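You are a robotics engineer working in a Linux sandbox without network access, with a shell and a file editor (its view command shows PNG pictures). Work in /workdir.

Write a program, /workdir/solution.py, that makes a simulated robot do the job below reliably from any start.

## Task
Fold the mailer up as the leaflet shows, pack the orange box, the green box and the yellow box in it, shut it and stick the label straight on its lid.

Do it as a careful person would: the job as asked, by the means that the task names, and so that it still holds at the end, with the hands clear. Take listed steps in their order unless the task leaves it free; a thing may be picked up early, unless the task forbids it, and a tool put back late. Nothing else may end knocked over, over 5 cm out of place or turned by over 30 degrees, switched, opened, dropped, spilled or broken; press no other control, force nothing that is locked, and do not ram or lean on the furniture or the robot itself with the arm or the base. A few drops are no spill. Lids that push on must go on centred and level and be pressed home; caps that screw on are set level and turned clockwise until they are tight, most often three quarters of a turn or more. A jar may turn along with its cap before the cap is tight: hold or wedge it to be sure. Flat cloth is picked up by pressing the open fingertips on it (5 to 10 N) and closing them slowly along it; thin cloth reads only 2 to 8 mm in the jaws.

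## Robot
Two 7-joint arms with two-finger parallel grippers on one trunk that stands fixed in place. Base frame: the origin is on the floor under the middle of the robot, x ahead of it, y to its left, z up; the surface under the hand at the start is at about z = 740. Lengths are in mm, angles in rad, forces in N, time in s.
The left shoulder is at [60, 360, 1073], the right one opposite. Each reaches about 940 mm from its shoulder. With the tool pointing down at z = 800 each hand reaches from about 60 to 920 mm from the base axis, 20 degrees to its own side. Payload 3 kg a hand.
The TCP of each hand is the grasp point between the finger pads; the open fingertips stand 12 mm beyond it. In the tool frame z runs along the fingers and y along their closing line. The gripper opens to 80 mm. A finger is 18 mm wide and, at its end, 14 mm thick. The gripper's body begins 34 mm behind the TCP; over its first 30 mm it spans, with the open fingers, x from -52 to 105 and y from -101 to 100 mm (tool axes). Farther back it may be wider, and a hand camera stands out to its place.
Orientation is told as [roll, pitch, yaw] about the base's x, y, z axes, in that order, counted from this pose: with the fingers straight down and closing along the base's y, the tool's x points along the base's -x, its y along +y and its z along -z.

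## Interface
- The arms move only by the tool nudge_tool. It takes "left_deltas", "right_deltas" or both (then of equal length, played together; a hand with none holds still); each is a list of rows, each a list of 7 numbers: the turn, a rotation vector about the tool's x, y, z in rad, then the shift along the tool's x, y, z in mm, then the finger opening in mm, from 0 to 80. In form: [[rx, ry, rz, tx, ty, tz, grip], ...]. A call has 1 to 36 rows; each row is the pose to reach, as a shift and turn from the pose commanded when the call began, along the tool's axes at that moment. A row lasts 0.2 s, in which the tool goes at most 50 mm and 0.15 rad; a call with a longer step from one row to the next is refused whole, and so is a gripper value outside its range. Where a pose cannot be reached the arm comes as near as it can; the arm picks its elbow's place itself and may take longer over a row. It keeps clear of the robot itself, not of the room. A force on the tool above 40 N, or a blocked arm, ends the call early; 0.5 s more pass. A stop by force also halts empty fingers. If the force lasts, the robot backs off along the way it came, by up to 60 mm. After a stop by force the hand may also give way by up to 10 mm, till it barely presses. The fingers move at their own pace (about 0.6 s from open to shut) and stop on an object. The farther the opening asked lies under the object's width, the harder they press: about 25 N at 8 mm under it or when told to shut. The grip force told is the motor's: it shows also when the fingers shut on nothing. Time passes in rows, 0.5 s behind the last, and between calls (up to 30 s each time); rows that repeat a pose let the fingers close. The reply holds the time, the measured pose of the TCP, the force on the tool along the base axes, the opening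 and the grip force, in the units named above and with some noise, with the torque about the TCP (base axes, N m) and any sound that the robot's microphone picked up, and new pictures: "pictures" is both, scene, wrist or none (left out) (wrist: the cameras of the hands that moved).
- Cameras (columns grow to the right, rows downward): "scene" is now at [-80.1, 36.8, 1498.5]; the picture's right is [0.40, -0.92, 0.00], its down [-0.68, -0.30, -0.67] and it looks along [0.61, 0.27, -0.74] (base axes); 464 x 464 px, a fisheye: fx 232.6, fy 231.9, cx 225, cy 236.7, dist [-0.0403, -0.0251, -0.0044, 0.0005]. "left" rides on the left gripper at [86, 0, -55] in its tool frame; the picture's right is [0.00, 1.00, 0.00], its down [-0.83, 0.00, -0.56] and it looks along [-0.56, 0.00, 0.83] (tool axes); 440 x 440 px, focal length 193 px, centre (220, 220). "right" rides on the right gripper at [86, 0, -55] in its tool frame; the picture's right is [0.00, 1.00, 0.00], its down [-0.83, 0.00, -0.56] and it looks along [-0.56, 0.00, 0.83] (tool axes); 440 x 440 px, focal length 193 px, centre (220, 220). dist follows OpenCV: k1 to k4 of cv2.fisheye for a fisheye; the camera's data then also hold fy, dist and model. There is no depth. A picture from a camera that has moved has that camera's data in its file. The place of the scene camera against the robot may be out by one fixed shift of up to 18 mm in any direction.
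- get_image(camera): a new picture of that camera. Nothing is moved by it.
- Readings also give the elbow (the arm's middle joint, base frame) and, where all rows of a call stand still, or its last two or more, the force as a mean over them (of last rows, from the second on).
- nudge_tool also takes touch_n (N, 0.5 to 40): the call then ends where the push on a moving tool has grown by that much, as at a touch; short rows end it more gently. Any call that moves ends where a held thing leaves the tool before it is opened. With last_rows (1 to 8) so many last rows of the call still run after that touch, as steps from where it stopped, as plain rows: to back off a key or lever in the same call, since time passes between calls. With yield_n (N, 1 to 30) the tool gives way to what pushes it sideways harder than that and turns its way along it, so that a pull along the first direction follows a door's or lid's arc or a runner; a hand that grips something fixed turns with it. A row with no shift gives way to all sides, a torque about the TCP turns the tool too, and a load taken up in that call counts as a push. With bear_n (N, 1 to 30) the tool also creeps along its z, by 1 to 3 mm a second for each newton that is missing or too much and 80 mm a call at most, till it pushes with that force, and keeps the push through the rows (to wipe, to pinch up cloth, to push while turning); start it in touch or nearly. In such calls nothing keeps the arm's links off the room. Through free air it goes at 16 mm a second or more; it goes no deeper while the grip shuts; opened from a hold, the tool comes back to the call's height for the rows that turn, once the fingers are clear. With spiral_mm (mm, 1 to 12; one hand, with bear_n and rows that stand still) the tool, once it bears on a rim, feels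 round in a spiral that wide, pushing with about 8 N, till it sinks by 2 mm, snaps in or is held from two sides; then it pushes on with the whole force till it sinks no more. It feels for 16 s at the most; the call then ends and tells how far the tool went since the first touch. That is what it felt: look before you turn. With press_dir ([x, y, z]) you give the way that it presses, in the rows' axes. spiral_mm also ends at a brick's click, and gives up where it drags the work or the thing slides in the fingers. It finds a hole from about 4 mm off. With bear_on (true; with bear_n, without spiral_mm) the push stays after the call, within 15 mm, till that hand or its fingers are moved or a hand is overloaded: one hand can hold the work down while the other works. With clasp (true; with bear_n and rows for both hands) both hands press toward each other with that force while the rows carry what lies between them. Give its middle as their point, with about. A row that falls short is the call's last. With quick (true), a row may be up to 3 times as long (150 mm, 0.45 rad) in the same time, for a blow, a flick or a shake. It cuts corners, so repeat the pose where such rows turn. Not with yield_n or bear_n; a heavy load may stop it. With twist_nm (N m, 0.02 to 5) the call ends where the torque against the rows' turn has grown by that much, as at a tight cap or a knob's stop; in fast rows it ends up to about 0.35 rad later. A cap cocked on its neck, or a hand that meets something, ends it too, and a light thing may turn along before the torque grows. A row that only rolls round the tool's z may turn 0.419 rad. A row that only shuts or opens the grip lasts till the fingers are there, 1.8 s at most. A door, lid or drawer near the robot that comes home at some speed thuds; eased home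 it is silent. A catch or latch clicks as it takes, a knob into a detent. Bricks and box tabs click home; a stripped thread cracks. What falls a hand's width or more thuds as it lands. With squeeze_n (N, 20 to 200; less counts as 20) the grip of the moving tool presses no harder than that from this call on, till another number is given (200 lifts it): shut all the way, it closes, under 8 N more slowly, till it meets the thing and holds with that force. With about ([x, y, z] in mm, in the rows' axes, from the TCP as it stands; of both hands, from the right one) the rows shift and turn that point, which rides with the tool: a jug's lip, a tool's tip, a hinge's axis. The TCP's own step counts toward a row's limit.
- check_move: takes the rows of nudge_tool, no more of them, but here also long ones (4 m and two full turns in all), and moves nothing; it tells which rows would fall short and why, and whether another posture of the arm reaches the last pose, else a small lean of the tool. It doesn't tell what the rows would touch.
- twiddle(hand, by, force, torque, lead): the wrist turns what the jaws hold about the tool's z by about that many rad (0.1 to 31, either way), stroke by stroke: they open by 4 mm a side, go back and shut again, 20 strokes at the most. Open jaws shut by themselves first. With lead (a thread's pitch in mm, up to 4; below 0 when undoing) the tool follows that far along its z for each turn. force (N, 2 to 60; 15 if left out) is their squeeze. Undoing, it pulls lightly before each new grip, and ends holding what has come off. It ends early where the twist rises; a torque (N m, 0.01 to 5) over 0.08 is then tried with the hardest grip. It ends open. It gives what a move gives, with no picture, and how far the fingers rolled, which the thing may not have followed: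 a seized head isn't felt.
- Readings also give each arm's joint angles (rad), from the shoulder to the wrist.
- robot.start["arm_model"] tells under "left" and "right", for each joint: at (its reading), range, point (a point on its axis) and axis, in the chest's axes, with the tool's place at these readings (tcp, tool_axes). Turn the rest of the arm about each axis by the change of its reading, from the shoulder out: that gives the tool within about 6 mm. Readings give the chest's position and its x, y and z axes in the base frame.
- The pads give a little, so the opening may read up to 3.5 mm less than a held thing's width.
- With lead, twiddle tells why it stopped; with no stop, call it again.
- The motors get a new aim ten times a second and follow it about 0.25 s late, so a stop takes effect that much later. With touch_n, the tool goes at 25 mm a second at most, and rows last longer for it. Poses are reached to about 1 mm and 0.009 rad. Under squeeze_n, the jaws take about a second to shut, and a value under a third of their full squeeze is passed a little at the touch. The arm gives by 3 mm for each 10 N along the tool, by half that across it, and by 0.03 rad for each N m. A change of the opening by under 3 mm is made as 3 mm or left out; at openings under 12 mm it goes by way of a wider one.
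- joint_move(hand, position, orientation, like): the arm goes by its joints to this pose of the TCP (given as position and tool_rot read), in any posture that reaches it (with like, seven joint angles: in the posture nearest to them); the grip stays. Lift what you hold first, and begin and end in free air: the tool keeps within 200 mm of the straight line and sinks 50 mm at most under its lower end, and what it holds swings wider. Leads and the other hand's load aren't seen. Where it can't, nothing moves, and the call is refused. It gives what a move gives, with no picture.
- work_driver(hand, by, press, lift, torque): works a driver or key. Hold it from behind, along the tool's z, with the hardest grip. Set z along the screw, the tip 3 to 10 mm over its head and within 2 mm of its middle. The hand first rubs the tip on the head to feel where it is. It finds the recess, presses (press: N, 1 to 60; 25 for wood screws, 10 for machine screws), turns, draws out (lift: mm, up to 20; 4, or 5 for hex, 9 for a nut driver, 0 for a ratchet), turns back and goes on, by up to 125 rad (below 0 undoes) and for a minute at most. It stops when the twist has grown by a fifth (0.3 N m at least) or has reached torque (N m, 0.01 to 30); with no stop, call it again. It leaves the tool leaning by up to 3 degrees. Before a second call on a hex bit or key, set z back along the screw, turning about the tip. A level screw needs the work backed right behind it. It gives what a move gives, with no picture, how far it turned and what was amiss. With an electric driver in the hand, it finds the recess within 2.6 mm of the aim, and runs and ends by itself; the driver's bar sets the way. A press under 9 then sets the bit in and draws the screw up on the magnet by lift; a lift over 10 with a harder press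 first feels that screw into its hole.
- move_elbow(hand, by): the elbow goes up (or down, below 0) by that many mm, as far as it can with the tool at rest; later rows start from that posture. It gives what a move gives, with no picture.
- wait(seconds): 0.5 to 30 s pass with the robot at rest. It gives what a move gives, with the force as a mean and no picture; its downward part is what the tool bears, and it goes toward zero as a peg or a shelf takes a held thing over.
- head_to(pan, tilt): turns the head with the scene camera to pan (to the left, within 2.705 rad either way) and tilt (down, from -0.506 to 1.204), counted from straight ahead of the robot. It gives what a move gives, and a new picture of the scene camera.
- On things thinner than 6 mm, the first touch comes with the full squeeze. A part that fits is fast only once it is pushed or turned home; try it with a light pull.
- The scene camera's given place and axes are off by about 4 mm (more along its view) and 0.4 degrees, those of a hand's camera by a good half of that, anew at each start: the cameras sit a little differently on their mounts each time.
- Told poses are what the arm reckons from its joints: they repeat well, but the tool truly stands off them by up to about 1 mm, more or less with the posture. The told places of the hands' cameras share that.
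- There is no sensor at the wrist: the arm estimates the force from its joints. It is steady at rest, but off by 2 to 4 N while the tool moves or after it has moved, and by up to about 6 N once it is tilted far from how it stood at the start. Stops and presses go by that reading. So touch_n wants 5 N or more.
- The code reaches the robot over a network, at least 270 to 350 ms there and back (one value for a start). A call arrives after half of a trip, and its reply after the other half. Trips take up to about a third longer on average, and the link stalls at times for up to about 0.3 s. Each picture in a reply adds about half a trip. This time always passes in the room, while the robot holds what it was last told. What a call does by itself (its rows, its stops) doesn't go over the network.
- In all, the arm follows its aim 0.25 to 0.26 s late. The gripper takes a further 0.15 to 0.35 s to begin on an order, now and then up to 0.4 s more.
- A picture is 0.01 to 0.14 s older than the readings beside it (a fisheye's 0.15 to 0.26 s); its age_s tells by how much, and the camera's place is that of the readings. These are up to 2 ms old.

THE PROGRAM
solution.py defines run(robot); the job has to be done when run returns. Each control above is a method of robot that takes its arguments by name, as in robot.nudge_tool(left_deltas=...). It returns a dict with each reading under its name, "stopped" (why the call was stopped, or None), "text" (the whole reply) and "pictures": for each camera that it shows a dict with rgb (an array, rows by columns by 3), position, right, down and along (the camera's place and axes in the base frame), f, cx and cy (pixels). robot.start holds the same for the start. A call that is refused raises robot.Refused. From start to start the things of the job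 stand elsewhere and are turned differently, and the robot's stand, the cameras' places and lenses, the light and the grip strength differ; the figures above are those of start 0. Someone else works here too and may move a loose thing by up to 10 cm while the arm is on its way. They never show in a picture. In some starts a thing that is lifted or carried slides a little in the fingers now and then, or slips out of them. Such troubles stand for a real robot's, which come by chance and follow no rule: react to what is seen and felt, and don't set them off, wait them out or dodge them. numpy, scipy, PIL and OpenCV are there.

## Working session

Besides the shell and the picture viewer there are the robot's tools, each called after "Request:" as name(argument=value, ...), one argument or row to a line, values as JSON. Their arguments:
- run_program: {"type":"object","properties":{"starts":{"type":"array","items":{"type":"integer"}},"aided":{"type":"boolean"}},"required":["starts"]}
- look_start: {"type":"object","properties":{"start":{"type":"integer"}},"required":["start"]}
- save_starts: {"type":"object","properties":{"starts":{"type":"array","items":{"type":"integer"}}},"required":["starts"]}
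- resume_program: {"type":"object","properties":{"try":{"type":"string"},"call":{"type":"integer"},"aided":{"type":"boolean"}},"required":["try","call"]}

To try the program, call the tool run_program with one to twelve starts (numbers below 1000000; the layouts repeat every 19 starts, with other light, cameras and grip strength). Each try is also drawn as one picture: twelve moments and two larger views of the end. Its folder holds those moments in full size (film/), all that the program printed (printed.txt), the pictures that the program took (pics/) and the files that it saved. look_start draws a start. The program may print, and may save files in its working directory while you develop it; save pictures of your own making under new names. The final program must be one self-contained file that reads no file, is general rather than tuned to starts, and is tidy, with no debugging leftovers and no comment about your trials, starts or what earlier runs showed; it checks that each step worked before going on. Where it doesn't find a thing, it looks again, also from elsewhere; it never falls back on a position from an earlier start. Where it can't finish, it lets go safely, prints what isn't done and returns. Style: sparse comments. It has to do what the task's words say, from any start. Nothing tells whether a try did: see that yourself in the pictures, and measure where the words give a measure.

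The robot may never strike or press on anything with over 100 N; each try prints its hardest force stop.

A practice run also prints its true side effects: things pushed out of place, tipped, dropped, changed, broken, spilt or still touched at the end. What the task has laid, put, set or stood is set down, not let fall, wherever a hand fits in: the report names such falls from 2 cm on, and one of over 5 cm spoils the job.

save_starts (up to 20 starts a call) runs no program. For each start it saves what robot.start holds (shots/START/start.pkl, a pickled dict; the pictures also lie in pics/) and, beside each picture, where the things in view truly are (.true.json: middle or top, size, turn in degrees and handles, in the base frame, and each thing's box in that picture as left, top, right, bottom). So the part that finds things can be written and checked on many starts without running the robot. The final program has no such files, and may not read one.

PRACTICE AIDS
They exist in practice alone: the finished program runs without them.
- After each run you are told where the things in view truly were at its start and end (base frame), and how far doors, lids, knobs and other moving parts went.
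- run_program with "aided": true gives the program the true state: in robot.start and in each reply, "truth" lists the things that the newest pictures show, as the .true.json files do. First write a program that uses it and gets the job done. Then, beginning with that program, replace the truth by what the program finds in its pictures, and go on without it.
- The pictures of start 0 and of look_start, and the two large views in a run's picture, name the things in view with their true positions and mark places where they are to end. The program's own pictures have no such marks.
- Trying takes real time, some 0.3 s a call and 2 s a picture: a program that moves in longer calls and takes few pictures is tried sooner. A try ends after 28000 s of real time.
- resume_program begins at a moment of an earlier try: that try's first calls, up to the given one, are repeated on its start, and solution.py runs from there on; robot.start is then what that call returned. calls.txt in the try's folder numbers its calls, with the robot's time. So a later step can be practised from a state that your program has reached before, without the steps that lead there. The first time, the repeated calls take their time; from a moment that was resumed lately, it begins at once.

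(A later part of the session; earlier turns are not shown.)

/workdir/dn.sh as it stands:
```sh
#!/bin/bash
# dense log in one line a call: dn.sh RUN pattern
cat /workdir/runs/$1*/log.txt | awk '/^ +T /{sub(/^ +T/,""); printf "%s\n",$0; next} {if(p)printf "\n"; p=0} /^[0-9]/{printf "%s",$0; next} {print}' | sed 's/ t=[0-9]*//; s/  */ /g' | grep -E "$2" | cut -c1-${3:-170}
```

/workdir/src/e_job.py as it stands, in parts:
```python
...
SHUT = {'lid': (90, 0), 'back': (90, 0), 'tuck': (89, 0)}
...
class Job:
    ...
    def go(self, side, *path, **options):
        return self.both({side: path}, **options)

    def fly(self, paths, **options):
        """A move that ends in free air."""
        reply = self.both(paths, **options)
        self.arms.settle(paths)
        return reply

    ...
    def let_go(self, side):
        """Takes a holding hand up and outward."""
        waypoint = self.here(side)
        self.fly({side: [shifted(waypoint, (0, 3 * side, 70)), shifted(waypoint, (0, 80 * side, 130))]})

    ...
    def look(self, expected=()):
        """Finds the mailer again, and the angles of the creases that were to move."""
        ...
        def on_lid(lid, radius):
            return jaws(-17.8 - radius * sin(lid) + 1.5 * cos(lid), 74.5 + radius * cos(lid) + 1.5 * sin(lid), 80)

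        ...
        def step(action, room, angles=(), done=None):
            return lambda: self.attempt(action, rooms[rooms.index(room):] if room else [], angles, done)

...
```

```bash
cd /workdir && diff <(sed -n '/def shut_lid/,/# -- The label/p' final_117.py) <(sed -n '/def shut_lid/,/# -- The label/p' src/e_job.py); cat src/d_arms.py
```

```text
6,7c6,7
<         def hug(lid, tuck, radius):
<             angle = lid + tuck
---
>         def hug(lid, tuck):
>             angle, radius = lid + tuck, np.interp(lid, [20, 40, 58, 70], [48, 44, 37, 27])
14a15
>         start = min(self.mailer['lid'], 54)
17,21c18,30
<         self.fly({1: [jaws(34, 290, 60), jaws(34, 255, 60)]})
<         self.go(1, jaws(34, 230, 60), jaws(31, 213, 60), jaws(27, 195, 60), jaws(22, 180, 60), hug(0, 112, 48), step=5)
<         self.go(1, *[hug(lid, 112, np.interp(lid, [20, 40, 61], [48, 44, 36])) for lid in range(3, 58, 3)])
<         self.go(1, *[hug(lid, np.interp(lid, [62, 70], [112, 106]), np.interp(lid, [58, 70], [37, 27])) for lid in range(58, 71, 2)])
<         self.go(1, on_lid(68, 50), on_lid(66, 72), on_lid(67, 95), on_lid(80, 97), step=4)
---
>         if start < 15:
>             self.fly({1: [jaws(34, 290, 60), jaws(34, 255, 60)]})
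>             self.go(1, jaws(34, 230, 60), jaws(31, 213, 60), jaws(27, 195, 60), jaws(22, 180, 60), hug(0, 112), step=5)
>         else:
>             self.fly({1: [shifted(hug(start, 50), by) for by in ((0, 0, 130), (0, 0, 30))]})
>             self.go(1, *[hug(start, tuck) for tuck in range(52, 113, 6)], step=4)
>         self.go(1, *[hug(lid, 112) for lid in range(3, 58, 3) if lid > start])
>         self.go(1, *[hug(lid, np.interp(lid, [62, 70], [112, 106])) for lid in range(58, 71, 2)])
>         # Once the flap is well in, friction holds the lid; a pad that slid along it would drag the mailer.
>         self.go(1, on_lid(76, 50), on_lid(84, 50), step=1.6)
>         self.let_go(-1)
>         self.fly({1: [on_lid(50, 52), on_lid(62, 100)]}, step=15)
>         self.go(1, on_lid(76, 100), on_lid(84, 100), step=4)
24d32
<         self.let_go(-1)


# ---- The arms ----
# A waypoint is the TCP's place, the tool's axes and the opening of the jaws.

def hand(camera=180, lean=0, tilt=0):
    """Tool axes: fingers down and the camera toward one heading, then the wrist tilted toward another."""
    return turn(heading(lean + 90), tilt) @ turn(UP, camera - 180) @ DOWN


def at(axes, point, grip=0, spot=(0, 0, 12)):
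    """The waypoint that puts a spot of the tool, by default between the fingertips, on a point."""
    return np.array(point, float) - axes @ spot, axes, grip


def tcp(axes, point, grip=0):
    return at(axes, point, grip, (0, 0, 0))


def fingertips(grip):
    return block((-9, 9), (-grip / 2 - 14, -grip / 2, grip / 2, grip / 2 + 14), [12])


def against(axes, point, grip=0, normal=UP, blend=0.2):
    """The waypoint at which the foremost corners of the fingertips touch a surface at a point."""
    corners = fingertips(grip) @ axes.T
    depth = -corners @ normal
    middle = np.average(corners, 0, np.exp((depth - depth.max()) / blend))
    return np.array(point, float) - middle + normal * (depth.max() + middle @ normal), axes, grip


def placed(waypoint, pose):
    point, axes, grip = waypoint
    return place(point, pose), turn(UP, pose['yaw']) @ axes, grip


def shifted(waypoint, by):
    return waypoint[0] + by, *waypoint[1:]


def lean_and_spin(axes):
    """Tool axes as three numbers that blend without winding the wrist the long way round."""
    axis = np.cross(-UP, axes[:, 2])
    size = np.linalg.norm(axis)
    lean = axis * np.arctan2(size, -axes[2, 2]) / max(size, 1e-12)
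    spun = Rotation.from_rotvec(-lean).as_matrix() @ axes @ DOWN
    return np.array([lean[0], lean[1], np.arctan2(spun[1, 0], spun[0, 0])])


def blend(start, end, share):
    a, b, spin = lean_and_spin(start[1]) * (1 - share) + lean_and_spin(end[1]) * share
    axes = Rotation.from_rotvec([a, b, 0]).as_matrix() @ turn(UP, np.degrees(spin)) @ DOWN
    return start[0] + (end[0] - start[0]) * share, axes, end[2]


class Arms:
    """Moves the hands through waypoints of the base frame and keeps track of what they are told."""

    def __init__(self, robot):
        self.robot, self.reply, self.clicked, self.busy = robot, robot.start, False, 1
        self.aim = {side: (*self.pose(side), min(self.width(side), 80.0)) for side in HANDS}

    def pose(self, side):
        point, angles = (self.reply[HANDS[side] + key] for key in ('_position', '_tool_rot'))
        return np.array(point, float), Rotation.from_euler('xyz', angles).as_matrix() @ DOWN

    def width(self, side):
        return self.reply[HANDS[side] + '_width']

    def squeeze(self, side):
        return self.reply[HANDS[side] + '_grip_force']

    def force(self, side):
        return np.array(self.reply[HANDS[side] + '_ft_force'])

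    def joints(self, side):
        return [float(angle) for angle in self.reply[HANDS[side] + '_joint angles']]

    def settle(self, sides=HANDS):
        """Takes the measured poses as the commanded ones, which they are in free air and after a stop."""
        for side in sides:
            self.aim[side] = (*self.pose(side), self.aim[side][2])

    def rows(self, paths, step, swing):
        rows, last = [], {side: self.aim[side] for side in paths}
        for i in range(max(map(len, paths.values()))):
            goal = {side: path[min(i, len(path) - 1)] for side, path in paths.items()}
            count = 1 + int(max(max(np.linalg.norm(goal[side][0] - last[side][0]) / step,
                                    np.linalg.norm(lean_and_spin(goal[side][1]) - lean_and_spin(last[side][1])) / swing)
                                for side in paths) - 0.001)
            rows += [{side: blend(last[side], goal[side], (j + 1) / count) for side in paths} for j in range(count)]
            last = goal
        return rows

    def move(self, paths, step=45, swing=0.13, carrying=False, pictures=None):
        """Follows a path with one hand or both, by at most step mm and swing rad in a row.

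        Unless a load is carried it goes on after one jolt, and after card has slid in the jaws.
        """
        rows, self.busy, jolts = self.rows(paths, step, swing), min(paths), 0
        while rows:
            batch, rows = rows[:36], rows[36:]
            options = {'pictures': pictures} if pictures and not rows else {}
            for side in paths:
                origin, axes, _ = self.aim[side]
                options[HANDS[side] + '_deltas'] = [
                    [*Rotation.from_matrix(axes.T @ row[side][1]).as_rotvec().tolist(),
                     *((row[side][0] - origin) @ axes).tolist(), float(row[side][2])] for row in batch]
            try:
                self.reply = self.robot.nudge_tool(**options)
            except self.robot.Refused as refusal:
                raise Trouble(str(refusal))
            self.aim.update(batch[-1])
            self.clicked |= 'click' in self.reply['text']
            wanted = dict(self.aim)
            stop = self.reply['stopped'] or 'out of reach' in self.reply['text'] and 'a pose is out of reach'
            if stop:
                self.settle()
                jolted = 'the force on the tool' in stop
                jolts += jolted
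                if carrying or jolts > 1 or not (jolted or 'left the tool' in stop):
                    raise Trouble(stop)
                # A stop also takes the push off a holding hand.
                idle = {side: [blend(self.aim[side], wanted[side], 1 - 0.15 * jolted)] for side in HANDS if side not in paths}
                if idle:
                    self.move(idle, step=2)
                gaps = [sum(np.linalg.norm(row[side][0] - self.aim[side][0]) for side in paths) for row in batch]
                rows = batch[np.argmin(gaps):] + rows
        return self.reply

    def unwind(self, side):
        """Brings an elbow that has swung aside back up; the hand needs plenty of room."""
        name, joints = HANDS[side], self.joints(side)
        like = [joints[0] + joints[2], 0, 0, joints[3], 0, joints[5], joints[6]]
        try:
            self.reply = self.robot.joint_move(hand=name, position=self.reply[name + '_position'],
                                               orientation=self.reply[name + '_tool_rot'], like=like)
        except self.robot.Refused:
            return
        self.settle([side])

    def wait(self, seconds):
        self.reply = self.robot.wait(seconds=seconds)
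```

```bash
cd /workdir && python3 - <<'E'
s=open('src/e_job.py').read()
s=s.replace("""        self.let_go(-1)
        self.fly({1: [on_lid(50, 52), on_lid(62, 100)]}, step=15)
""","""        self.let_go(-1)
        self.go(1, on_lid(95, 50), on_lid(95, 50), step=1.6)
        self.fly({1: [on_lid(50, 52), on_lid(62, 100)]}, step=15)
""")
open('src/e_job.py','w').write(s)
E
sed -n '/== 17/,$p' runs/118_start98/log.txt | cut -c1-200 | head -60; python3 build.py from=118_start98:17 stop=18 dense=shut_lid split=4 keys=F,B,lid,tuck
```

```text
== 17 shut the lid call 264
   ROOM lid now 15 best (486.4,71.6,0.5) 22
265 t=938 shut_lid:1308  l[2] e=0.1,0.2,0.2 w=59.8 
266 t=945 press:745  r[29] e=0.3,-0.2,-0.3 w=0.0 rF=2,4,4 
267 t=947 press:746  r[7] e=0.6,1.4,4.9 w=0.0 rF=-2,3,18 
268 t=948 press:748  r[2] e=0.7,1.5,7.1 w=0.0 rF=-3,2,24 
269 t=951 shut_lid:1310  l[7] e=-0.0,-0.4,0.0 w=59.8 rF=-1,3,23 
270 t=956 shut_lid:1311  l[20] e=1.1,0.7,1.7 w=46.2 rF=-0,3,23 
271 t=961 shut_lid:1312  l[19] e=0.6,0.6,2.0 w=68.6 lF=-1,3,7 rF=-0,4,22 
272 t=964 shut_lid:1313  l[7] e=1.2,-0.1,5.8 w=80.1 lF=-4,2,12 rF=1,4,21 
273 t=969 shut_lid:1314  l[21] e=1.4,-0.0,2.8 w=80.1 lF=2,1,7 rF=-1,5,19 
274 t=972 shut_lid:1315  l[13] e=4.3,-0.5,15.3 w=80.1 lF=1,9,36 rF=-1,4,17 
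275 t=975 shut_lid:1316  l[10] e=0.3,0.8,0.7 w=80.1 rF=-2,4,20 
276 t=977 let_go:766  r[5] e=-0.6,0.8,-0.2 w=0.0 rF=0,5,4 
277 t=983 overview:801  l[28] e=1.3,-0.5,-0.3 w=80.1 r[28] e=0.2,-0.8,0.9 w=79.8 
   SEEN (473.7,111.1,11.2) true (473.0,112.0,11.0) tilt 0 ov=0.96 F=91/89 B=92/91 lid=45/46 tuck=67/66 lFE=85/? lBE=84/? lW=93/91 lO=89/90 lT=62/92 lI=105/87 rFE=87/? rBE=86/? rW=87/92 rO=92/90 rT=64/
278 t=988 shut_lid:1308  l[3] e=0.0,0.4,-0.1 w=59.8 
279 t=995 press:745  r[28] e=1.0,-0.3,-0.7 w=0.0 rF=1,5,4 
280 t=998 press:746  r[7] e=0.8,-0.3,4.4 w=0.0 rF=2,4,15 
281 t=999 press:748  r[2] e=0.7,-0.1,6.9 w=0.0 rF=-0,4,23 
282 t=1002 shut_lid:1310  l[7] e=-0.1,-0.2,1.2 w=59.8 rF=-0,4,22 
283 t=1007 shut_lid:1311  l[21] e=-0.3,-0.5,0.3 w=46.9 rF=0,4,22 
284 t=1012 shut_lid:1312  l[19] e=-0.7,-0.3,-0.2 w=67.9 rF=0,4,22 
285 t=1014 shut_lid:1313  l[7] e=-0.3,-0.9,0.1 w=78.0 rF=0,4,23 
286 t=1019 shut_lid:1314  l[21] e=-0.3,-0.0,-0.3 w=78.0 rF=-0,4,23 
287 t=1022 shut_lid:1315  l[13] e=0.5,-0.6,5.6 w=78.0 lF=1,4,14 rF=1,4,22 
288 t=1025 shut_lid:1316  l[10] e=-0.2,0.5,-0.2 w=78.0 rF=1,5,23 
289 t=1027 let_go:766  r[5] e=-1.3,-0.3,0.5 w=0.0 rF=1,5,4 
290 t=1033 overview:801  l[27] e=-0.5,0.3,-0.4 w=78.0 r[27] e=0.1,-0.4,-0.3 w=79.8 
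   SEEN (473.3,111.4,11.2) true (473.0,111.0,11.0) tilt 0 ov=0.96 F=92/91 B=92/91 lid=52/53 tuck=53/53 lFE=85/? lBE=84/? lW=93/91 lO=89/90 lT=61/92 lI=105/88 rFE=86/? rBE=86/? rW=86/92 rO=92/90 rT=63/
291 t=1037 shut_lid:1308  l[3] e=0.3,-0.1,-0.3 w=60.2 
292 t=1044 press:745  r[28] e=0.4,-0.1,-0.2 w=0.0 rF=1,5,4 
293 t=1046 press:746  r[7] e=0.8,0.2,4.4 w=0.0 rF=2,5,17 
294 t=1047 press:748  r[2] e=0.8,0.7,6.9 w=0.0 rF=0,5,22 
295 t=1050 shut_lid:1310  l[7] e=0.7,-0.4,1.2 w=60.2 rF=0,4,22 
296 t=1055 shut_lid:1311  l[21] e=0.2,-0.2,0.1 w=46.2 rF=0,4,22 
297 t=1059 shut_lid:1312  l[19] e=-0.3,-0.4,0.2 w=67.9 rF=0,4,22 
298 t=1062 shut_lid:1313  l[7] e=-0.6,-0.2,-0.4 w=78.0 rF=0,4,22 
299 t=1067 shut_lid:1314  l[21] e=-0.1,0.4,-0.2 w=78.0 rF=0,4,23 
300 t=1070 shut_lid:1315  l[13] e=0.7,-0.0,5.6 w=77.7 lF=2,4,16 rF=1,4,22 
301 t=1073 shut_lid:1316  l[10] e=-0.1,0.8,-0.6 w=78.0 rF=0,4,23 
302 t=1076 let_go:766  r[5] e=0.6,1.1,0.0 w=0.0 rF=2,5,5 
303 t=1083 overview:801  l[27] e=1.3,-1.1,0.2 w=78.0 r[27] e=-1.3,-0.6,-0.1 w=79.4 
   SEEN (473.2,111.0,11.1) true (472.0,111.0,11.0) tilt 0 ov=0.96 F=92/91 B=92/91 lid=53/54 tuck=53/53 lFE=85/? lBE=84/? lW=93/91 lO=89/90 lT=61/92 lI=105/88 rFE=86/? rBE=86/? rW=86/92 rO=92/90 rT=63/
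304 t=1087 shut_lid:1308  l[3] e=-0.4,-0.1,0.7 w=59.8 
305 t=1093 press:745  r[28] e=0.0,0.3,0.5 w=0.0 rF=1,5,4 
306 t=1095 press:746  r[7] e=0.5,0.4,4.1 w=0.0 rF=-2,5,19 
307 t=1097 press:748  r[2] e=0.4,0.8,6.2 w=0.0 rF=-3,5,24 
308 t=1099 shut_lid:1310  l[7] e=0.1,-0.6,0.5 w=59.8 rF=-3,5,24 
309 t=1104 shut_lid:1311  l[21] e=-0.9,0.0,-0.3 w=46.9 rF=-3,4,24 
310 t=1109 shut_lid:1312  l[19] e=-0.6,-0.3,0.7 w=68.2 rF=-2,4,25 
311 t=1111 shut_lid:1313  l[7] e=-0.9,-0.4,0.4 w=78.4 rF=-2,5,25 
312 t=1116 shut_lid:1314  l[21] e=-0.8,0.2,-0.0 w=78.8 rF=-2,4,25 
313 t=1120 shut_lid:1315  l[13] e=-0.0,-0.6,5.9 w=78.0 lF=-0,5,15 rF=-1,4,24 
314 t=1122 shut_lid:1316  l[10] e=-1.3,0.4,-0.2 w=78.4 rF=-2,4,24 
315 t=1124 let_go:766  r[5] e=-0.1,0.1,-0.4 w=0.0 rF=1,6,3 
316 t=1131 overview:801  l[27] e=1.3,-0.4,0.3 w=78.4 r[27] e=-0.1,-0.8,0.5 w=80.1 
   SEEN (473.3,109.7,11.2) true (472.0,110.0,11.0) tilt 0 ov=0.96 F=92/91 B=92/91 lid=54/54 tuck=54/53 lFE=85/? lBE=84/? lW=93/91 lO=89/90 lT=61/92 lI=105/? rFE=87/? rBE=87/? rW=86/92 rO=92/90 rT=63/9
317 t=1135 shut_lid:1308  l[3] e=0.3,0.5,-0.2 w=60.5 
318 t=1142 press:745  r[28] e=0.1,0.6,0.0 w=0.0 rF=0,4,4 
resume 118_start98 call 264 shut the lid
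```

Request:
resume_program(
  try="118_start98",
  call=264,
  aided=true,
)

```text
start 98: the program ran to its end; ended at 1033 s after 47 calls; force stops 0; side effects: none; picture: runs/121_start98/film.png
truly, at the start (base frame, mm): mailer middle [415.0, 44.0, 741.0], turned -103.0 degrees; orange box middle [535.0, -328.0, 756.0], turned 80.0 degrees; mailer inside top [419.0, 43.0, 743.0], turned -103.0 degrees; green box middle [453.0, -309.0, 756.0], turned 73.0 degrees; yellow box middle [371.0, -290.0, 756.0], turned 79.0 degrees; label middle [548.0, 419.0, 815.0], turned -97.0 degrees; mailer left lid wing middle [631.0, 112.0, 741.0], turned to 0.0 degrees (shut 90.0, open 0.0); mailer left back ear middle [537.0, 142.0, 741.0], turned to 0.0 degrees (shut 90.0, open 0.0); mailer lid middle [605.0, 0.0, 741.0], turned to -0.0 degrees (shut 90.0, open 0.0); mailer back wall middle [511.0, 22.0, 741.0], turned to -0.0 degrees (shut 90.0, open 0.0); mailer left outer wall middle [446.0, 175.0, 741.0], turned to 0.0 degrees (shut 90.0, open 0.0); mailer left wall top middle [455.0, 214.0, 741.0], turned to 0.0 degrees (shut 90.0, open 0.0); service kit board middle [452.0, -309.0, 744.0], turned 77.0 degrees; mailer left inner wall middle [463.0, 252.0, 741.0], turned to 0.0 degrees (shut 90.0, open 0.0); mailer tuck flap middle [695.0, -21.0, 741.0], turned to -0.0 degrees (shut 90.0, open 0.0); label feeder middle [574.0, 416.0, 777.0], turned -97.0 degrees
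truly, at the end (base frame, mm): label middle [548.0, 419.0, 815.0], turned -97.0 degrees; mailer right wall top middle [494.0, 15.0, 814.0], turned to 91.0 degrees (shut 90.0, open 0.0); mailer left wall top middle [481.0, 205.0, 814.0], turned to 91.7 degrees (shut 90.0, open 0.0); mailer right lid wing middle [495.0, 24.0, 785.0], turned to 91.5 degrees (shut 90.0, open 0.0); mailer right outer wall middle [494.0, 11.0, 778.0], turned to 89.6 degrees (shut 90.0, open 0.0); mailer left lid wing middle [484.0, 196.0, 785.0], turned to 90.8 degrees (shut 90.0, open 0.0); mailer left outer wall middle [481.0, 208.0, 778.0], turned to 89.6 degrees (shut 90.0, open 0.0); mailer right inner wall middle [494.0, 18.0, 778.0], turned to 88.4 degrees (shut 90.0, open 0.0); mailer left inner wall middle [482.0, 201.0, 778.0], turned to 87.7 degrees (shut 90.0, open 0.0); label feeder middle [574.0, 416.0, 777.0], turned -97.0 degrees; mailer lid middle [488.0, 110.0, 812.0], turned to 91.5 degrees (shut 90.0, open 0.0); mailer back wall middle [549.0, 114.0, 778.0], turned to 90.6 degrees (shut 90.0, open 0.0); mailer front wall middle [426.0, 106.0, 778.0], turned to 89.7 degrees (shut 90.0, open 0.0); service kit board middle [452.0, -309.0, 744.0], turned 77.0 degrees
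truly, parts that move: mailer left lid wing turns from 90 (shut) to 0 (open) degrees: 0 at the start, 0 to 90.9 on the way, 90.8 at the end; mailer left back ear turns from 90 (shut) to 0 (open) degrees: 0 at the start, 0 to 0 on the way, 0 at the end; mailer lid turns from 90 (shut) to 0 (open) degrees: -0 at the start, -0.9 to 91.5 on the way, 91.5 at the end; mailer back wall turns from 90 (shut) to 0 (open) degrees: -0 at the start, -0 to 91.1 on the way, 90.6 at the end; mailer left outer wall turns from 90 (shut) to 0 (open) degrees: 0 at the start, 0 to 89.6 on the way, 89.6 at the end; mailer left wall top turns from 90 (shut) to 0 (open) degrees: 0 at the start, 0 to 92.7 on the way, 91.7 at the end; mailer left inner wall turns from 90 (shut) to 0 (open) degrees: 0 at the start, 0 to 87.7 on the way, 87.7 at the end; mailer tuck flap turns from 90 (shut) to 0 (open) degrees: -0 at the start, -0 to 124.4 on the way, 88.1 at the end
stopped before peel the label
```

```bash
cd /workdir && ./dn.sh 121 'shut_lid|let_go|SEEN' 170 | tail -32
```

```text
280 shut_lid:1313 l[4] e=0.4,-0.3,-0.2 w=59.8 rF=-1,5,23 (490.0,108.0,2.0) tilt 0 F=89.9 B=89.7 tuck=58.6
281 shut_lid:1313 l[4] e=0.1,-0.4,0.3 w=60.2 lF=-1,1,4 rF=-1,5,23 (490.0,108.0,2.0) tilt 0 F=89.9 B=89.7 tuck=79.6
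282 shut_lid:1313 l[4] e=0.9,-0.4,2.0 w=60.2 lF=-2,2,7 rF=-1,5,22 (490.0,108.0,2.0) tilt 0 F=89.9 B=89.6 tuck=98.9
283 shut_lid:1313 l[4] e=0.9,-0.6,0.8 w=46.2 lF=1,2,5 rF=-1,6,22 (490.0,108.0,2.0) tilt 0 F=89.9 B=89.6 lid=4.5 tuck=113.4
284 shut_lid:1313 l[1] e=0.6,-0.6,0.8 w=46.2 lF=1,2,4 rF=-1,5,22 (490.0,108.0,2.0) tilt 0 F=89.9 B=89.8 lid=6.3 tuck=112.7
285 shut_lid:1317 l[4] e=0.8,0.2,0.9 w=46.2 lF=2,0,5 rF=-1,6,23 (491.0,108.0,2.0) tilt 0 F=89.9 B=91.0 lid=13.6 tuck=114.6
286 shut_lid:1317 l[4] e=1.1,0.3,1.0 w=50.4 g=2 lF=2,1,7 rF=-1,6,22 (491.0,108.0,2.0) tilt 0 F=89.9 B=91.1 lid=19.9 tuck=114.4
287 shut_lid:1317 l[4] e=1.2,-0.2,2.0 w=54.6 g=3 lF=2,2,9 rF=-0,6,22 (491.0,108.0,2.0) tilt 0 F=89.9 B=91.1 lid=30.8 tuck=114.4
288 shut_lid:1317 l[4] e=2.0,-0.4,0.5 w=52.1 g=5 lF=4,2,3 rF=-1,6,22 (489.0,109.0,2.0) tilt 0 F=89.9 B=91.1 lid=44.3 tuck=124.4
289 shut_lid:1317 l[3] e=0.7,-0.9,2.2 w=67.5 g=2 lF=-2,-0,7 rF=-0,6,22 (489.0,109.0,2.0) tilt 0 F=89.9 B=91.0 lid=49.7 tuck=117.2
290 shut_lid:1318 l[4] e=0.2,-0.8,3.0 w=74.5 lF=-1,1,9 rF=-0,6,22 (489.0,109.0,2.0) tilt 0 F=89.9 B=90.8 lid=55.6 tuck=113.6
291 shut_lid:1318 l[3] e=1.1,-1.1,4.4 w=80.1 lF=-3,1,12 rF=1,6,21 (489.0,109.0,2.0) tilt 0 F=89.9 B=89.8 lid=61.1 tuck=111.0
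292 shut_lid:1320 l[4] e=3.8,-0.7,2.5 w=80.1 lF=8,2,5 rF=-0,6,22 (488.0,109.0,3.0) tilt 0 F=89.9 B=91.1 lid=62.9 tuck=110.2
293 shut_lid:1320 l[4] e=3.6,0.4,2.0 w=80.1 lF=7,4,4 rF=-2,5,23 (484.0,110.0,5.0) tilt 0 F=89.9 B=91.1 lid=66.2 tuck=106.4
294 shut_lid:1320 l[4] e=3.2,0.3,4.2 w=80.1 lF=3,6,11 rF=-2,5,22 (484.0,110.0,5.0) tilt 0 F=89.9 B=91.1 lid=70.9 tuck=105.3
295 shut_lid:1320 l[1] e=3.4,0.2,4.8 w=80.1 lF=3,6,11 rF=-1,5,22 (484.0,110.0,5.0) tilt 0 F=89.9 B=91.1 lid=72.2 tuck=104.8
296 let_go:766 lF=2,4,10 r[4] e=-1.2,-1.4,-0.5 w=0.0 rF=-1,6,4 (484.0,110.0,5.0) tilt 0 F=89.9 B=91.1 lid=74.6 tuck=104.2
297 let_go:766 lF=2,4,10 r[1] e=-0.6,-1.0,-0.2 w=0.0 rF=-0,4,4 (484.0,109.0,5.0) tilt 0 F=89.9 B=91.1 lid=74.6 tuck=104.1
298 shut_lid:1322 l[4] e=2.7,-0.3,7.4 w=80.1 lF=-2,5,18 rF=0,5,4 (484.0,109.0,5.0) tilt 0 F=89.9 B=90.6 lid=77.3 tuck=104.3
299 shut_lid:1322 l[3] e=3.2,-0.3,9.1 w=80.1 lF=-2,6,22 rF=-0,4,4 (484.0,109.0,5.0) tilt 0 F=89.9 B=90.2 lid=79.0 tuck=104.1
300 shut_lid:1323 l[4] e=1.0,-0.8,-0.6 w=79.8 rF=-0,5,3 (488.0,110.0,4.0) tilt 0 F=89.8 B=90.2 lid=68.3 tuck=104.1
301 shut_lid:1323 l[3] e=0.8,-0.4,-1.0 w=79.8 rF=-0,5,3 (488.0,110.0,4.0) tilt 0 F=89.8 lid=68.3 tuck=104.1
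302 shut_lid:1324 l[4] e=0.5,-0.2,0.7 w=79.8 rF=-0,5,3 (488.0,110.0,4.0) tilt 0 F=89.8 lid=70.2 tuck=103.4
303 shut_lid:1324 l[4] e=-0.1,-0.3,0.4 w=79.8 rF=-0,4,4 (488.0,110.0,4.0) tilt 0 F=89.8 lid=78.7 tuck=99.2
304 shut_lid:1324 l[2] e=-0.2,-0.3,-0.1 w=79.8 rF=-0,4,4 (488.0,110.0,4.0) tilt 0 F=89.8 lid=83.1 tuck=96.0
305 shut_lid:1325 l[4] e=-0.1,-0.2,0.3 w=79.4 rF=-0,4,4 (488.0,110.0,4.0) tilt 0 F=89.7 lid=87.1 tuck=92.5
306 shut_lid:1325 l[4] e=-0.1,-0.3,0.4 w=79.8 rF=-0,4,3 (488.0,110.0,4.0) tilt 0 F=89.7 lid=91.5 tuck=88.1
307 shut_lid:1325 l[1] e=-0.1,-0.3,0.5 w=79.8 rF=-0,4,3 (488.0,110.0,4.0) tilt 0 F=89.7 lid=91.5 tuck=88.1
308 shut_lid:1326 l[4] e=0.2,0.2,-0.4 w=79.8 rF=-0,4,4 (488.0,110.0,4.0) tilt 0 F=89.7 B=90.6 lid=91.5 tuck=88.1
309 shut_lid:1326 l[4] e=-0.1,0.5,0.7 w=79.8 rF=-0,4,4 (488.0,110.0,4.0) tilt 0 F=89.7 B=90.6 lid=91.5 tuck=88.1
310 shut_lid:1326 l[2] e=0.2,-0.0,-0.2 w=79.8 rF=-0,4,4 (488.0,110.0,4.0) tilt 0 F=89.7 B=90.6 lid=91.5 tuck=88.1
311 overview:801 l[28] e=-0.8,0.8,0.2 w=79.8 r[28] e=0.6,0.9,-0.9 w=79.4 SEEN (488.2,109.7,3.9) true None tilt None ov=0.97 F=91/90 B=91/91 lid=86/92 tuck=83/? lFE=86/? l
```

```bash
cd /workdir && python3 - <<'E'
s=open('src/e_job.py').read()
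a=s.index("        # Once the flap is well in, friction holds the lid")
b=s.index("        self.go(1, on_lid(76, 100), on_lid(84, 100), step=4)")
s=s[:a]+"""        # With its crease bent further first, the lid barely bears on the pad that slides out along it.
        self.go(1, on_lid(77, 41), *[on_lid(84, 43)] * 4, step=1.6)
        self.go(1, on_lid(72, 43), on_lid(58, 46), on_lid(62, 100), step=4)
        self.let_go(-1)
"""+s[b:]
open('src/e_job.py','w').write(s)
E
python3 build.py from=118_start98:17 stop=18 dense=shut_lid split=4 keys=F,B,lid,tuck
```

```text
resume 118_start98 call 264 shut the lid
```

Request:
resume_program(
  try="118_start98",
  call=264,
  aided=true,
)

```text
start 98: the program ran to its end; ended at 1036 s after 47 calls; force stops 0; side effects: none; picture: runs/122_start98/film.png
truly, at the start (base frame, mm): mailer middle [415.0, 44.0, 741.0], turned -103.0 degrees; orange box middle [535.0, -328.0, 756.0], turned 80.0 degrees; mailer inside top [419.0, 43.0, 743.0], turned -103.0 degrees; green box middle [453.0, -309.0, 756.0], turned 73.0 degrees; yellow box middle [371.0, -290.0, 756.0], turned 79.0 degrees; label middle [548.0, 419.0, 815.0], turned -97.0 degrees; mailer left lid wing middle [631.0, 112.0, 741.0], turned to 0.0 degrees (shut 90.0, open 0.0); mailer left back ear middle [537.0, 142.0, 741.0], turned to 0.0 degrees (shut 90.0, open 0.0); mailer lid middle [605.0, 0.0, 741.0], turned to -0.0 degrees (shut 90.0, open 0.0); mailer back wall middle [511.0, 22.0, 741.0], turned to -0.0 degrees (shut 90.0, open 0.0); mailer left outer wall middle [446.0, 175.0, 741.0], turned to 0.0 degrees (shut 90.0, open 0.0); mailer left wall top middle [455.0, 214.0, 741.0], turned to 0.0 degrees (shut 90.0,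 open 0.0); service kit board middle [452.0, -309.0, 744.0], turned 77.0 degrees; mailer left inner wall middle [463.0, 252.0, 741.0], turned to 0.0 degrees (shut 90.0, open 0.0); mailer tuck flap middle [695.0, -21.0, 741.0], turned to -0.0 degrees (shut 90.0, open 0.0); label feeder middle [574.0, 416.0, 777.0], turned -97.0 degrees
truly, at the end (base frame, mm): label middle [548.0, 419.0, 815.0], turned -97.0 degrees; mailer right wall top middle [492.0, 12.0, 814.0], turned to 91.5 degrees (shut 90.0, open 0.0); mailer left wall top middle [487.0, 202.0, 814.0], turned to 91.5 degrees (shut 90.0, open 0.0); mailer right lid wing middle [494.0, 21.0, 785.0], turned to 91.5 degrees (shut 90.0, open 0.0); mailer right outer wall middle [493.0, 8.0, 778.0], turned to 89.6 degrees (shut 90.0, open 0.0); mailer left lid wing middle [488.0, 194.0, 785.0], turned to 90.8 degrees (shut 90.0, open 0.0); mailer right inner wall middle [492.0, 16.0, 778.0], turned to 87.9 degrees (shut 90.0, open 0.0); mailer left outer wall middle [486.0, 205.0, 778.0], turned to 89.6 degrees (shut 90.0, open 0.0); mailer left inner wall middle [487.0, 198.0, 778.0], turned to 87.9 degrees (shut 90.0, open 0.0); label feeder middle [574.0, 416.0, 777.0], turned -97.0 degrees; mailer lid middle [490.0, 107.0, 812.0], turned to 91.3 degrees (shut 90.0, open 0.0); mailer back wall middle [551.0, 109.0, 778.0], turned to 90.7 degrees (shut 90.0, open 0.0); mailer front wall middle [428.0, 105.0, 778.0], turned to 89.6 degrees (shut 90.0, open 0.0); service kit board middle [452.0, -309.0, 744.0], turned 77.0 degrees
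truly, parts that move: mailer left lid wing turns from 90 (shut) to 0 (open) degrees: 0 at the start, 0 to 90.9 on the way, 90.8 at the end; mailer left back ear turns from 90 (shut) to 0 (open) degrees: 0 at the start, 0 to 0 on the way, 0 at the end; mailer lid turns from 90 (shut) to 0 (open) degrees: -0 at the start, -0.9 to 91.3 on the way, 91.3 at the end; mailer back wall turns from 90 (shut) to 0 (open) degrees: -0 at the start, -0 to 91.1 on the way, 90.7 at the end; mailer left outer wall turns from 90 (shut) to 0 (open) degrees: 0 at the start, 0 to 89.6 on the way, 89.6 at the end; mailer left wall top turns from 90 (shut) to 0 (open) degrees: 0 at the start, 0 to 92.7 on the way, 91.5 at the end; mailer left inner wall turns from 90 (shut) to 0 (open) degrees: 0 at the start, 0 to 87.9 on the way, 87.9 at the end; mailer tuck flap turns from 90 (shut) to 0 (open) degrees: -0 at the start, -0 to 114.5 on the way, 88.4 at the end
stopped before peel the label
```

```bash
cd /workdir && ./dn.sh 122 'shut_lid|let_go|SEEN' 170 | tail -30
```

```text
282 shut_lid:1313 l[4] e=-0.0,-0.6,2.0 w=60.2 lF=-0,3,5 rF=-1,4,22 (490.0,108.0,2.0) tilt 0 F=89.9 B=89.6 tuck=98.4
283 shut_lid:1313 l[4] e=-0.1,-0.7,1.8 w=46.2 lF=1,2,4 rF=-1,4,22 (490.0,108.0,2.0) tilt 0 F=89.9 B=89.7 lid=4.4 tuck=111.4
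284 shut_lid:1313 l[1] e=0.4,-0.6,1.1 w=46.2 lF=2,2,4 rF=-1,4,22 (490.0,108.0,2.0) tilt 0 F=89.9 B=89.7 lid=6.3 tuck=111.7
285 shut_lid:1317 l[4] e=0.5,-0.3,1.7 w=46.2 lF=1,1,6 rF=-1,4,22 (490.0,108.0,2.0) tilt 0 F=89.9 B=91.0 lid=14.3 tuck=113.3
286 shut_lid:1317 l[4] e=0.7,-0.6,2.3 w=50.4 g=2 lF=3,1,6 rF=-1,4,22 (491.0,108.0,2.0) tilt 0 F=89.9 B=91.1 lid=19.9 tuck=113.3
287 shut_lid:1317 l[4] e=0.6,-0.7,2.9 w=54.6 g=2 lF=2,4,6 rF=-0,5,22 (491.0,108.0,2.0) tilt 0 F=89.9 B=91.0 lid=31.1 tuck=113.5
288 shut_lid:1317 l[4] e=0.8,-1.4,2.3 w=60.9 g=3 lF=2,2,8 rF=-1,6,21 (491.0,108.0,2.0) tilt 0 F=89.9 B=91.1 lid=41.9 tuck=114.5
289 shut_lid:1317 l[3] e=0.4,-1.3,3.8 w=67.9 g=2 lF=-1,3,11 rF=-0,6,21 (491.0,108.0,2.0) tilt 0 F=89.9 B=90.7 lid=50.1 tuck=113.5
290 shut_lid:1318 l[4] e=0.4,-1.5,3.6 w=73.5 lF=0,4,12 rF=-1,5,21 (491.0,108.0,2.0) tilt 0 F=89.9 B=90.5 lid=56.5 tuck=111.9
291 shut_lid:1318 l[3] e=-0.0,-1.6,5.2 w=80.1 lF=-2,2,12 rF=-0,5,21 (491.0,108.0,2.0) tilt 0 F=89.9 B=89.8 lid=62.0 tuck=106.8
292 shut_lid:1320 l[4] e=1.2,-1.4,5.0 w=80.1 lF=1,1,11 rF=-0,5,21 (491.0,108.0,2.0) tilt 0 F=89.9 B=90.5 lid=66.6 tuck=105.0
293 shut_lid:1320 l[4] e=1.8,-1.4,5.2 w=80.1 lF=2,1,12 rF=-1,4,22 (491.0,108.0,2.0) tilt 0 F=89.7 B=91.0 lid=73.1 tuck=102.6
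294 shut_lid:1320 l[3] e=1.7,-1.4,4.7 w=80.1 lF=2,1,12 rF=-0,5,21 (491.0,108.0,2.0) tilt 0 F=89.7 B=91.0 lid=73.9 tuck=102.1
295 shut_lid:1321 l[4] e=0.1,-1.1,0.5 w=80.1 rF=-1,4,21 (491.0,108.0,2.0) tilt 0 F=89.7 B=90.7 lid=73.6 tuck=102.1
296 shut_lid:1321 l[4] e=0.1,-1.7,-0.3 w=80.1 rF=-1,5,21 (491.0,108.0,2.0) tilt 0 F=89.6 B=90.5 lid=71.6 tuck=102.9
297 shut_lid:1321 l[4] e=0.2,-1.7,-0.4 w=80.1 rF=-0,5,21 (491.0,108.0,2.0) tilt 0 F=89.6 lid=71.6 tuck=102.9
298 shut_lid:1321 l[4] e=0.2,-2.0,0.1 w=80.1 rF=-1,5,22 (491.0,108.0,2.0) tilt 0 F=89.6 lid=71.6 tuck=102.9
299 shut_lid:1321 l[4] e=0.3,-1.1,0.3 w=80.1 rF=-1,5,22 (491.0,108.0,2.0) tilt 0 F=89.6 lid=71.6 tuck=102.9
300 let_go:766 r[4] e=-0.3,-0.3,0.3 w=0.0 rF=1,4,4 (490.0,107.0,2.0) tilt 0 F=89.6 B=90.5 lid=71.5 tuck=102.9
301 let_go:766 r[1] e=0.1,0.5,0.2 w=0.0 rF=1,4,4 (490.0,107.0,2.0) tilt 0 F=89.6 B=90.5 lid=71.5 tuck=102.9
302 shut_lid:1323 l[4] e=0.0,-1.8,-0.1 w=80.1 rF=1,4,4 (490.0,107.0,2.0) tilt 0 F=89.6 B=90.5 lid=71.5 tuck=102.9
303 shut_lid:1323 l[4] e=0.3,-1.5,0.3 w=79.8 rF=1,4,4 (489.0,107.0,2.0) tilt 0 F=89.6 B=90.6 lid=76.7 tuck=100.3
304 shut_lid:1323 l[3] e=0.5,-1.5,0.6 w=80.1 rF=1,4,4 (489.0,107.0,2.0) tilt 0 F=89.6 B=90.7 lid=82.8 tuck=96.1
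305 shut_lid:1324 l[4] e=0.7,-1.6,0.3 w=79.8 rF=1,4,4 (489.0,107.0,2.0) tilt 0 F=89.6 B=90.7 lid=87.1 tuck=92.5
306 shut_lid:1324 l[4] e=0.8,-1.6,0.8 w=80.1 rF=1,4,4 (489.0,107.0,2.0) tilt 0 F=89.6 B=90.7 lid=91.2 tuck=88.4
307 shut_lid:1324 l[1] e=0.8,-1.6,0.7 w=80.1 rF=1,4,4 (489.0,107.0,2.0) tilt 0 F=89.6 B=90.7 lid=91.3 tuck=88.4
308 shut_lid:1325 l[4] e=0.0,-1.5,-0.3 w=80.1 rF=1,4,4 (490.0,107.0,2.0) tilt 0 F=89.6 B=90.7 lid=91.3 tuck=88.4
309 shut_lid:1325 l[4] e=0.1,-1.6,-0.3 w=80.1 rF=1,4,4 (490.0,107.0,2.0) tilt 0 F=89.6 B=90.7 lid=91.3 tuck=88.4
310 shut_lid:1325 l[2] e=0.3,-1.4,-0.2 w=80.1 rF=0,4,4 (490.0,107.0,2.0) tilt 0 F=89.6 B=90.7 lid=91.3 tuck=88.4
311 overview:801 l[28] e=-0.3,0.2,1.4 w=80.1 r[28] e=0.6,0.1,0.3 w=80.1 SEEN (490.4,107.8,2.1) true None tilt None ov=0.97 F=91/90 B=91/91 lid=86/91 tuck=82/? lFE=86/? lB
```

```bash
cd /workdir && cat > x_half.py <<'E'

_steps = Job.steps
def steps(s):
    out = _steps(s); name, step = out[17]
    def again():
        s.mailer.update(x=473.0, y=111.0, yaw=11.0)
        s.look({k: float(a) for k, (a, _) in SHUT.items()})
        step()
    out[17] = name, again
    return out
Job.steps = steps
E
python3 build.py from=118_start98:17 stop=18 dense=shut_lid split=4 keys=F,B,lid,tuck x=x_half.py
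```

```text
resume 118_start98 call 264 shut the lid
```

Request:
resume_program(
  try="118_start98",
  call=277,
  aided=true,
)

```text
start 98: the program ran to its end; ended at 1082 s after 46 calls; force stops 0; side effects: none; picture: runs/123_start98/film.png
truly, at the start (base frame, mm): mailer middle [415.0, 44.0, 741.0], turned -103.0 degrees; orange box middle [535.0, -328.0, 756.0], turned 80.0 degrees; mailer inside top [419.0, 43.0, 743.0], turned -103.0 degrees; green box middle [453.0, -309.0, 756.0], turned 73.0 degrees; yellow box middle [371.0, -290.0, 756.0], turned 79.0 degrees; label middle [548.0, 419.0, 815.0], turned -97.0 degrees; mailer left lid wing middle [631.0, 112.0, 741.0], turned to 0.0 degrees (shut 90.0, open 0.0); mailer left back ear middle [537.0, 142.0, 741.0], turned to 0.0 degrees (shut 90.0, open 0.0); mailer lid middle [605.0, 0.0, 741.0], turned to -0.0 degrees (shut 90.0, open 0.0); mailer back wall middle [511.0, 22.0, 741.0], turned to -0.0 degrees (shut 90.0, open 0.0); mailer left outer wall middle [446.0, 175.0, 741.0], turned to 0.0 degrees (shut 90.0, open 0.0); mailer left wall top middle [455.0, 214.0, 741.0], turned to 0.0 degrees (shut 90.0, open 0.0); service kit board middle [452.0, -309.0, 744.0], turned 77.0 degrees; mailer left inner wall middle [463.0, 252.0, 741.0], turned to 0.0 degrees (shut 90.0, open 0.0); mailer tuck flap middle [695.0, -21.0, 741.0], turned to -0.0 degrees (shut 90.0, open 0.0); label feeder middle [574.0, 416.0, 777.0], turned -97.0 degrees
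truly, at the end (base frame, mm): label middle [548.0, 419.0, 815.0], turned -97.0 degrees; mailer right wall top middle [491.0, 17.0, 814.0], turned to 93.9 degrees (shut 90.0, open 0.0); mailer left wall top middle [455.0, 204.0, 814.0], turned to 91.2 degrees (shut 90.0, open 0.0); mailer right lid wing middle [491.0, 26.0, 785.0], turned to 91.5 degrees (shut 90.0, open 0.0); mailer right outer wall middle [492.0, 14.0, 778.0], turned to 89.6 degrees (shut 90.0, open 0.0); mailer left lid wing middle [458.0, 196.0, 785.0], turned to 90.7 degrees (shut 90.0, open 0.0); mailer right inner wall middle [490.0, 21.0, 778.0], turned to 85.6 degrees (shut 90.0, open 0.0); mailer left outer wall middle [454.0, 207.0, 778.0], turned to 89.6 degrees (shut 90.0, open 0.0); mailer left inner wall middle [456.0, 200.0, 778.0], turned to 88.2 degrees (shut 90.0, open 0.0); label feeder middle [574.0, 416.0, 777.0], turned -97.0 degrees; mailer lid middle [474.0, 111.0, 812.0], turned to 91.5 degrees (shut 90.0, open 0.0); mailer back wall middle [533.0, 122.0, 778.0], turned to 90.7 degrees (shut 90.0, open 0.0); mailer front wall middle [412.0, 99.0, 778.0], turned to 89.5 degrees (shut 90.0, open 0.0); service kit board middle [452.0, -309.0, 744.0], turned 77.0 degrees
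truly, parts that move: mailer left lid wing turns from 90 (shut) to 0 (open) degrees: 0 at the start, 0 to 90.9 on the way, 90.7 at the end; mailer left back ear turns from 90 (shut) to 0 (open) degrees: 0 at the start, 0 to 0 on the way, 0 at the end; mailer lid turns from 90 (shut) to 0 (open) degrees: -0 at the start, -0.9 to 91.5 on the way, 91.5 at the end; mailer back wall turns from 90 (shut) to 0 (open) degrees: -0 at the start, -0 to 91 on the way, 90.7 at the end; mailer left outer wall turns from 90 (shut) to 0 (open) degrees: 0 at the start, 0 to 89.6 on the way, 89.6 at the end; mailer left wall top turns from 90 (shut) to 0 (open) degrees: 0 at the start, 0 to 92.7 on the way, 91.2 at the end; mailer left inner wall turns from 90 (shut) to 0 (open) degrees: 0 at the start, 0 to 88.2 on the way, 88.2 at the end; mailer tuck flap turns from 90 (shut) to 0 (open) degrees: -0 at the start, -0 to 116.1 on the way, 88.2 at the end
stopped before peel the label
```

```bash
cd /workdir && ./dn.sh 123 'shut_lid|let_go|SEEN' 170 | head -50
```

```text
265 overview:801 l[3] e=0.2,-0.1,0.1 w=80.1 r[3] e=0.8,0.5,-1.2 w=79.8 SEEN (473.7,111.3,11.2) true (473.0,112.0,11.0) tilt 0 ov=0.95 F=90/89 B=92/91 lid=45/46 tuck=67/66
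266 shut_lid:1309 l[3] e=0.3,0.4,-0.4 w=59.8 (473.0,112.0,11.0) tilt 0 F=89.4 lid=46.0 tuck=66.3
277 shut_lid:1315 l[4] e=-1.0,-0.1,-0.4 w=45.8 rF=-3,3,23 (473.0,112.0,11.0) tilt 0 F=89.4 B=90.9 lid=46.0 tuck=66.3
278 shut_lid:1315 l[4] e=-0.5,0.0,0.5 w=45.8 rF=-3,4,24 (473.0,112.0,11.0) tilt 0 F=89.4 B=90.9 lid=46.0 tuck=66.3
279 shut_lid:1315 l[1] e=-0.4,-0.3,0.7 w=45.8 rF=-3,3,23 (473.0,112.0,11.0) tilt 0 F=89.4 B=90.9 lid=46.0 tuck=66.3
280 shut_lid:1316 l[4] e=-0.2,-0.3,-0.3 w=45.8 rF=-3,3,24 (473.0,112.0,11.0) tilt 0 F=89.5 B=90.9 lid=46.0 tuck=66.3
281 shut_lid:1316 l[4] e=-0.1,0.1,-0.4 w=45.8 rF=-3,3,24 (473.0,112.0,11.0) tilt 0 F=89.5 B=90.9 lid=46.0 tuck=66.3
282 shut_lid:1316 l[4] e=-0.4,0.1,-0.8 w=54.9 rF=-3,3,24 (473.0,112.0,11.0) tilt 0 F=89.5 B=90.8 lid=46.0 tuck=66.3
283 shut_lid:1316 l[4] e=0.0,0.5,0.2 w=59.1 rF=-2,4,23 (473.0,112.0,11.0) tilt 0 F=89.5 B=90.7 lid=46.3 tuck=69.8
284 shut_lid:1316 l[4] e=-0.1,-0.1,-0.3 w=62.3 rF=-2,3,24 (473.0,112.0,11.0) tilt 0 F=89.5 B=90.2 lid=47.4 tuck=82.1
285 shut_lid:1316 l[4] e=-0.6,0.0,0.0 w=62.6 rF=-2,4,24 (473.0,112.0,11.0) tilt 0 F=89.5 B=89.7 lid=48.2 tuck=94.0
286 shut_lid:1316 l[3] e=-0.6,-0.0,0.2 w=58.4 rF=-2,3,23 (473.0,112.0,11.0) tilt 0 F=89.5 B=88.7 lid=49.4 tuck=110.0
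287 shut_lid:1317 l[4] e=-0.7,-0.1,0.6 w=64.8 rF=-1,4,23 (473.0,112.0,11.0) tilt 0 F=89.5 B=88.9 lid=56.4 tuck=109.5
288 shut_lid:1317 l[1] e=-0.8,-0.0,-0.4 w=68.6 rF=-1,4,23 (474.0,112.0,11.0) tilt 0 F=89.5 B=88.9 lid=59.3 tuck=108.9
289 shut_lid:1318 l[4] e=-0.5,-0.3,1.3 w=73.1 lF=-3,3,6 rF=-1,4,23 (474.0,112.0,11.0) tilt 0 F=89.5 B=88.4 lid=65.0 tuck=106.0
290 shut_lid:1318 l[3] e=-0.1,-0.2,1.3 w=80.1 lF=-1,2,7 rF=-0,4,22 (474.0,112.0,11.0) tilt 0 F=89.5 B=88.6 lid=70.6 tuck=102.3
291 shut_lid:1320 l[4] e=1.3,-0.3,1.7 w=80.1 lF=1,1,6 rF=-0,4,23 (474.0,112.0,11.0) tilt 0 F=89.5 B=89.8 lid=73.8 tuck=101.4
292 shut_lid:1320 l[4] e=1.2,-0.2,1.8 w=80.1 lF=3,1,7 rF=-0,4,23 (474.0,112.0,11.0) tilt 0 F=89.5 B=91.0 lid=79.2 tuck=98.9
293 shut_lid:1320 l[3] e=1.2,-0.2,1.7 w=80.1 lF=3,1,6 rF=-0,4,23 (474.0,112.0,11.0) tilt 0 F=89.5 B=91.0 lid=79.4 tuck=98.7
294 shut_lid:1321 l[4] e=-0.2,-0.3,-0.6 w=80.1 rF=-0,4,23 (474.0,112.0,11.0) tilt 0 F=89.5 B=90.4 lid=78.1 tuck=99.3
295 shut_lid:1321 l[4] e=-0.0,0.6,-0.4 w=80.1 rF=0,4,23 (474.0,112.0,11.0) tilt 0 F=89.5 B=90.2 lid=73.0 tuck=102.0
296 shut_lid:1321 l[4] e=-0.3,-0.3,-0.4 w=80.1 rF=0,4,22 (474.0,112.0,11.0) tilt 0 F=89.5 B=90.2 lid=72.9 tuck=102.0
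297 shut_lid:1321 l[4] e=-0.3,0.0,-0.6 w=80.1 rF=0,4,23 (474.0,112.0,11.0) tilt 0 F=89.5 lid=72.9 tuck=102.0
298 shut_lid:1321 l[4] e=0.2,-0.0,-0.1 w=80.1 rF=0,4,22 (474.0,112.0,11.0) tilt 0 F=89.5 lid=72.9 tuck=102.0
299 let_go:766 r[4] e=0.2,-0.9,0.0 w=0.0 rF=1,5,4 (473.0,110.0,11.0) tilt 0 F=89.5 B=90.2 lid=72.9 tuck=102.0
300 let_go:766 r[1] e=-0.0,-0.6,0.2 w=0.0 rF=2,4,4 (473.0,110.0,11.0) tilt 0 F=89.5 B=90.2 lid=72.9 tuck=102.0
301 shut_lid:1323 l[4] e=0.4,0.0,-0.2 w=80.1 rF=2,4,4 (473.0,110.0,11.0) tilt 0 F=89.5 B=90.2 lid=72.9 tuck=102.0
302 shut_lid:1323 l[4] e=0.3,0.1,0.1 w=80.1 rF=2,4,4 (473.0,110.0,11.0) tilt 0 F=89.5 B=90.5 lid=77.2 tuck=99.9
303 shut_lid:1323 l[3] e=0.5,0.6,0.5 w=80.1 rF=2,4,4 (473.0,110.0,11.0) tilt 0 F=89.5 B=90.7 lid=82.8 tuck=96.1
304 shut_lid:1324 l[4] e=0.3,0.4,0.1 w=79.8 rF=2,4,4 (473.0,110.0,11.0) tilt 0 F=89.5 B=90.7 lid=87.2 tuck=92.4
305 shut_lid:1324 l[4] e=0.5,0.2,-0.0 w=79.8 rF=2,4,4 (473.0,110.0,11.0) tilt 0 F=89.5 B=90.7 lid=91.5 tuck=88.2
306 shut_lid:1324 l[1] e=0.4,0.2,-0.1 w=79.8 rF=2,4,4 (473.0,110.0,11.0) tilt 0 F=89.5 B=90.7 lid=91.5 tuck=88.2
307 shut_lid:1325 l[4] e=0.6,-0.2,-0.4 w=80.1 rF=2,4,4 (473.0,110.0,11.0) tilt 0 F=89.5 B=90.7 lid=91.5 tuck=88.2
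308 shut_lid:1325 l[4] e=0.8,0.0,-0.5 w=80.1 rF=1,4,4 (473.0,110.0,11.0) tilt 0 F=89.5 B=90.7 lid=91.5 tuck=88.2
309 shut_lid:1325 l[2] e=0.6,0.2,-0.2 w=80.1 (473.0,110.0,11.0) tilt 0 F=89.5 B=90.7 lid=91.5 tuck=88.2
310 overview:801 l[27] e=-0.3,-0.8,0.1 w=80.1 r[27] e=0.9,-0.4,0.4 w=80.1 SEEN (473.7,109.7,11.0) true None tilt None ov=0.97 F=91/90 B=91/91 lid=88/92 tuck=84/? lFE=85/?
```

```bash
cd /workdir && python3 build.py
```

```text
(no output)
```

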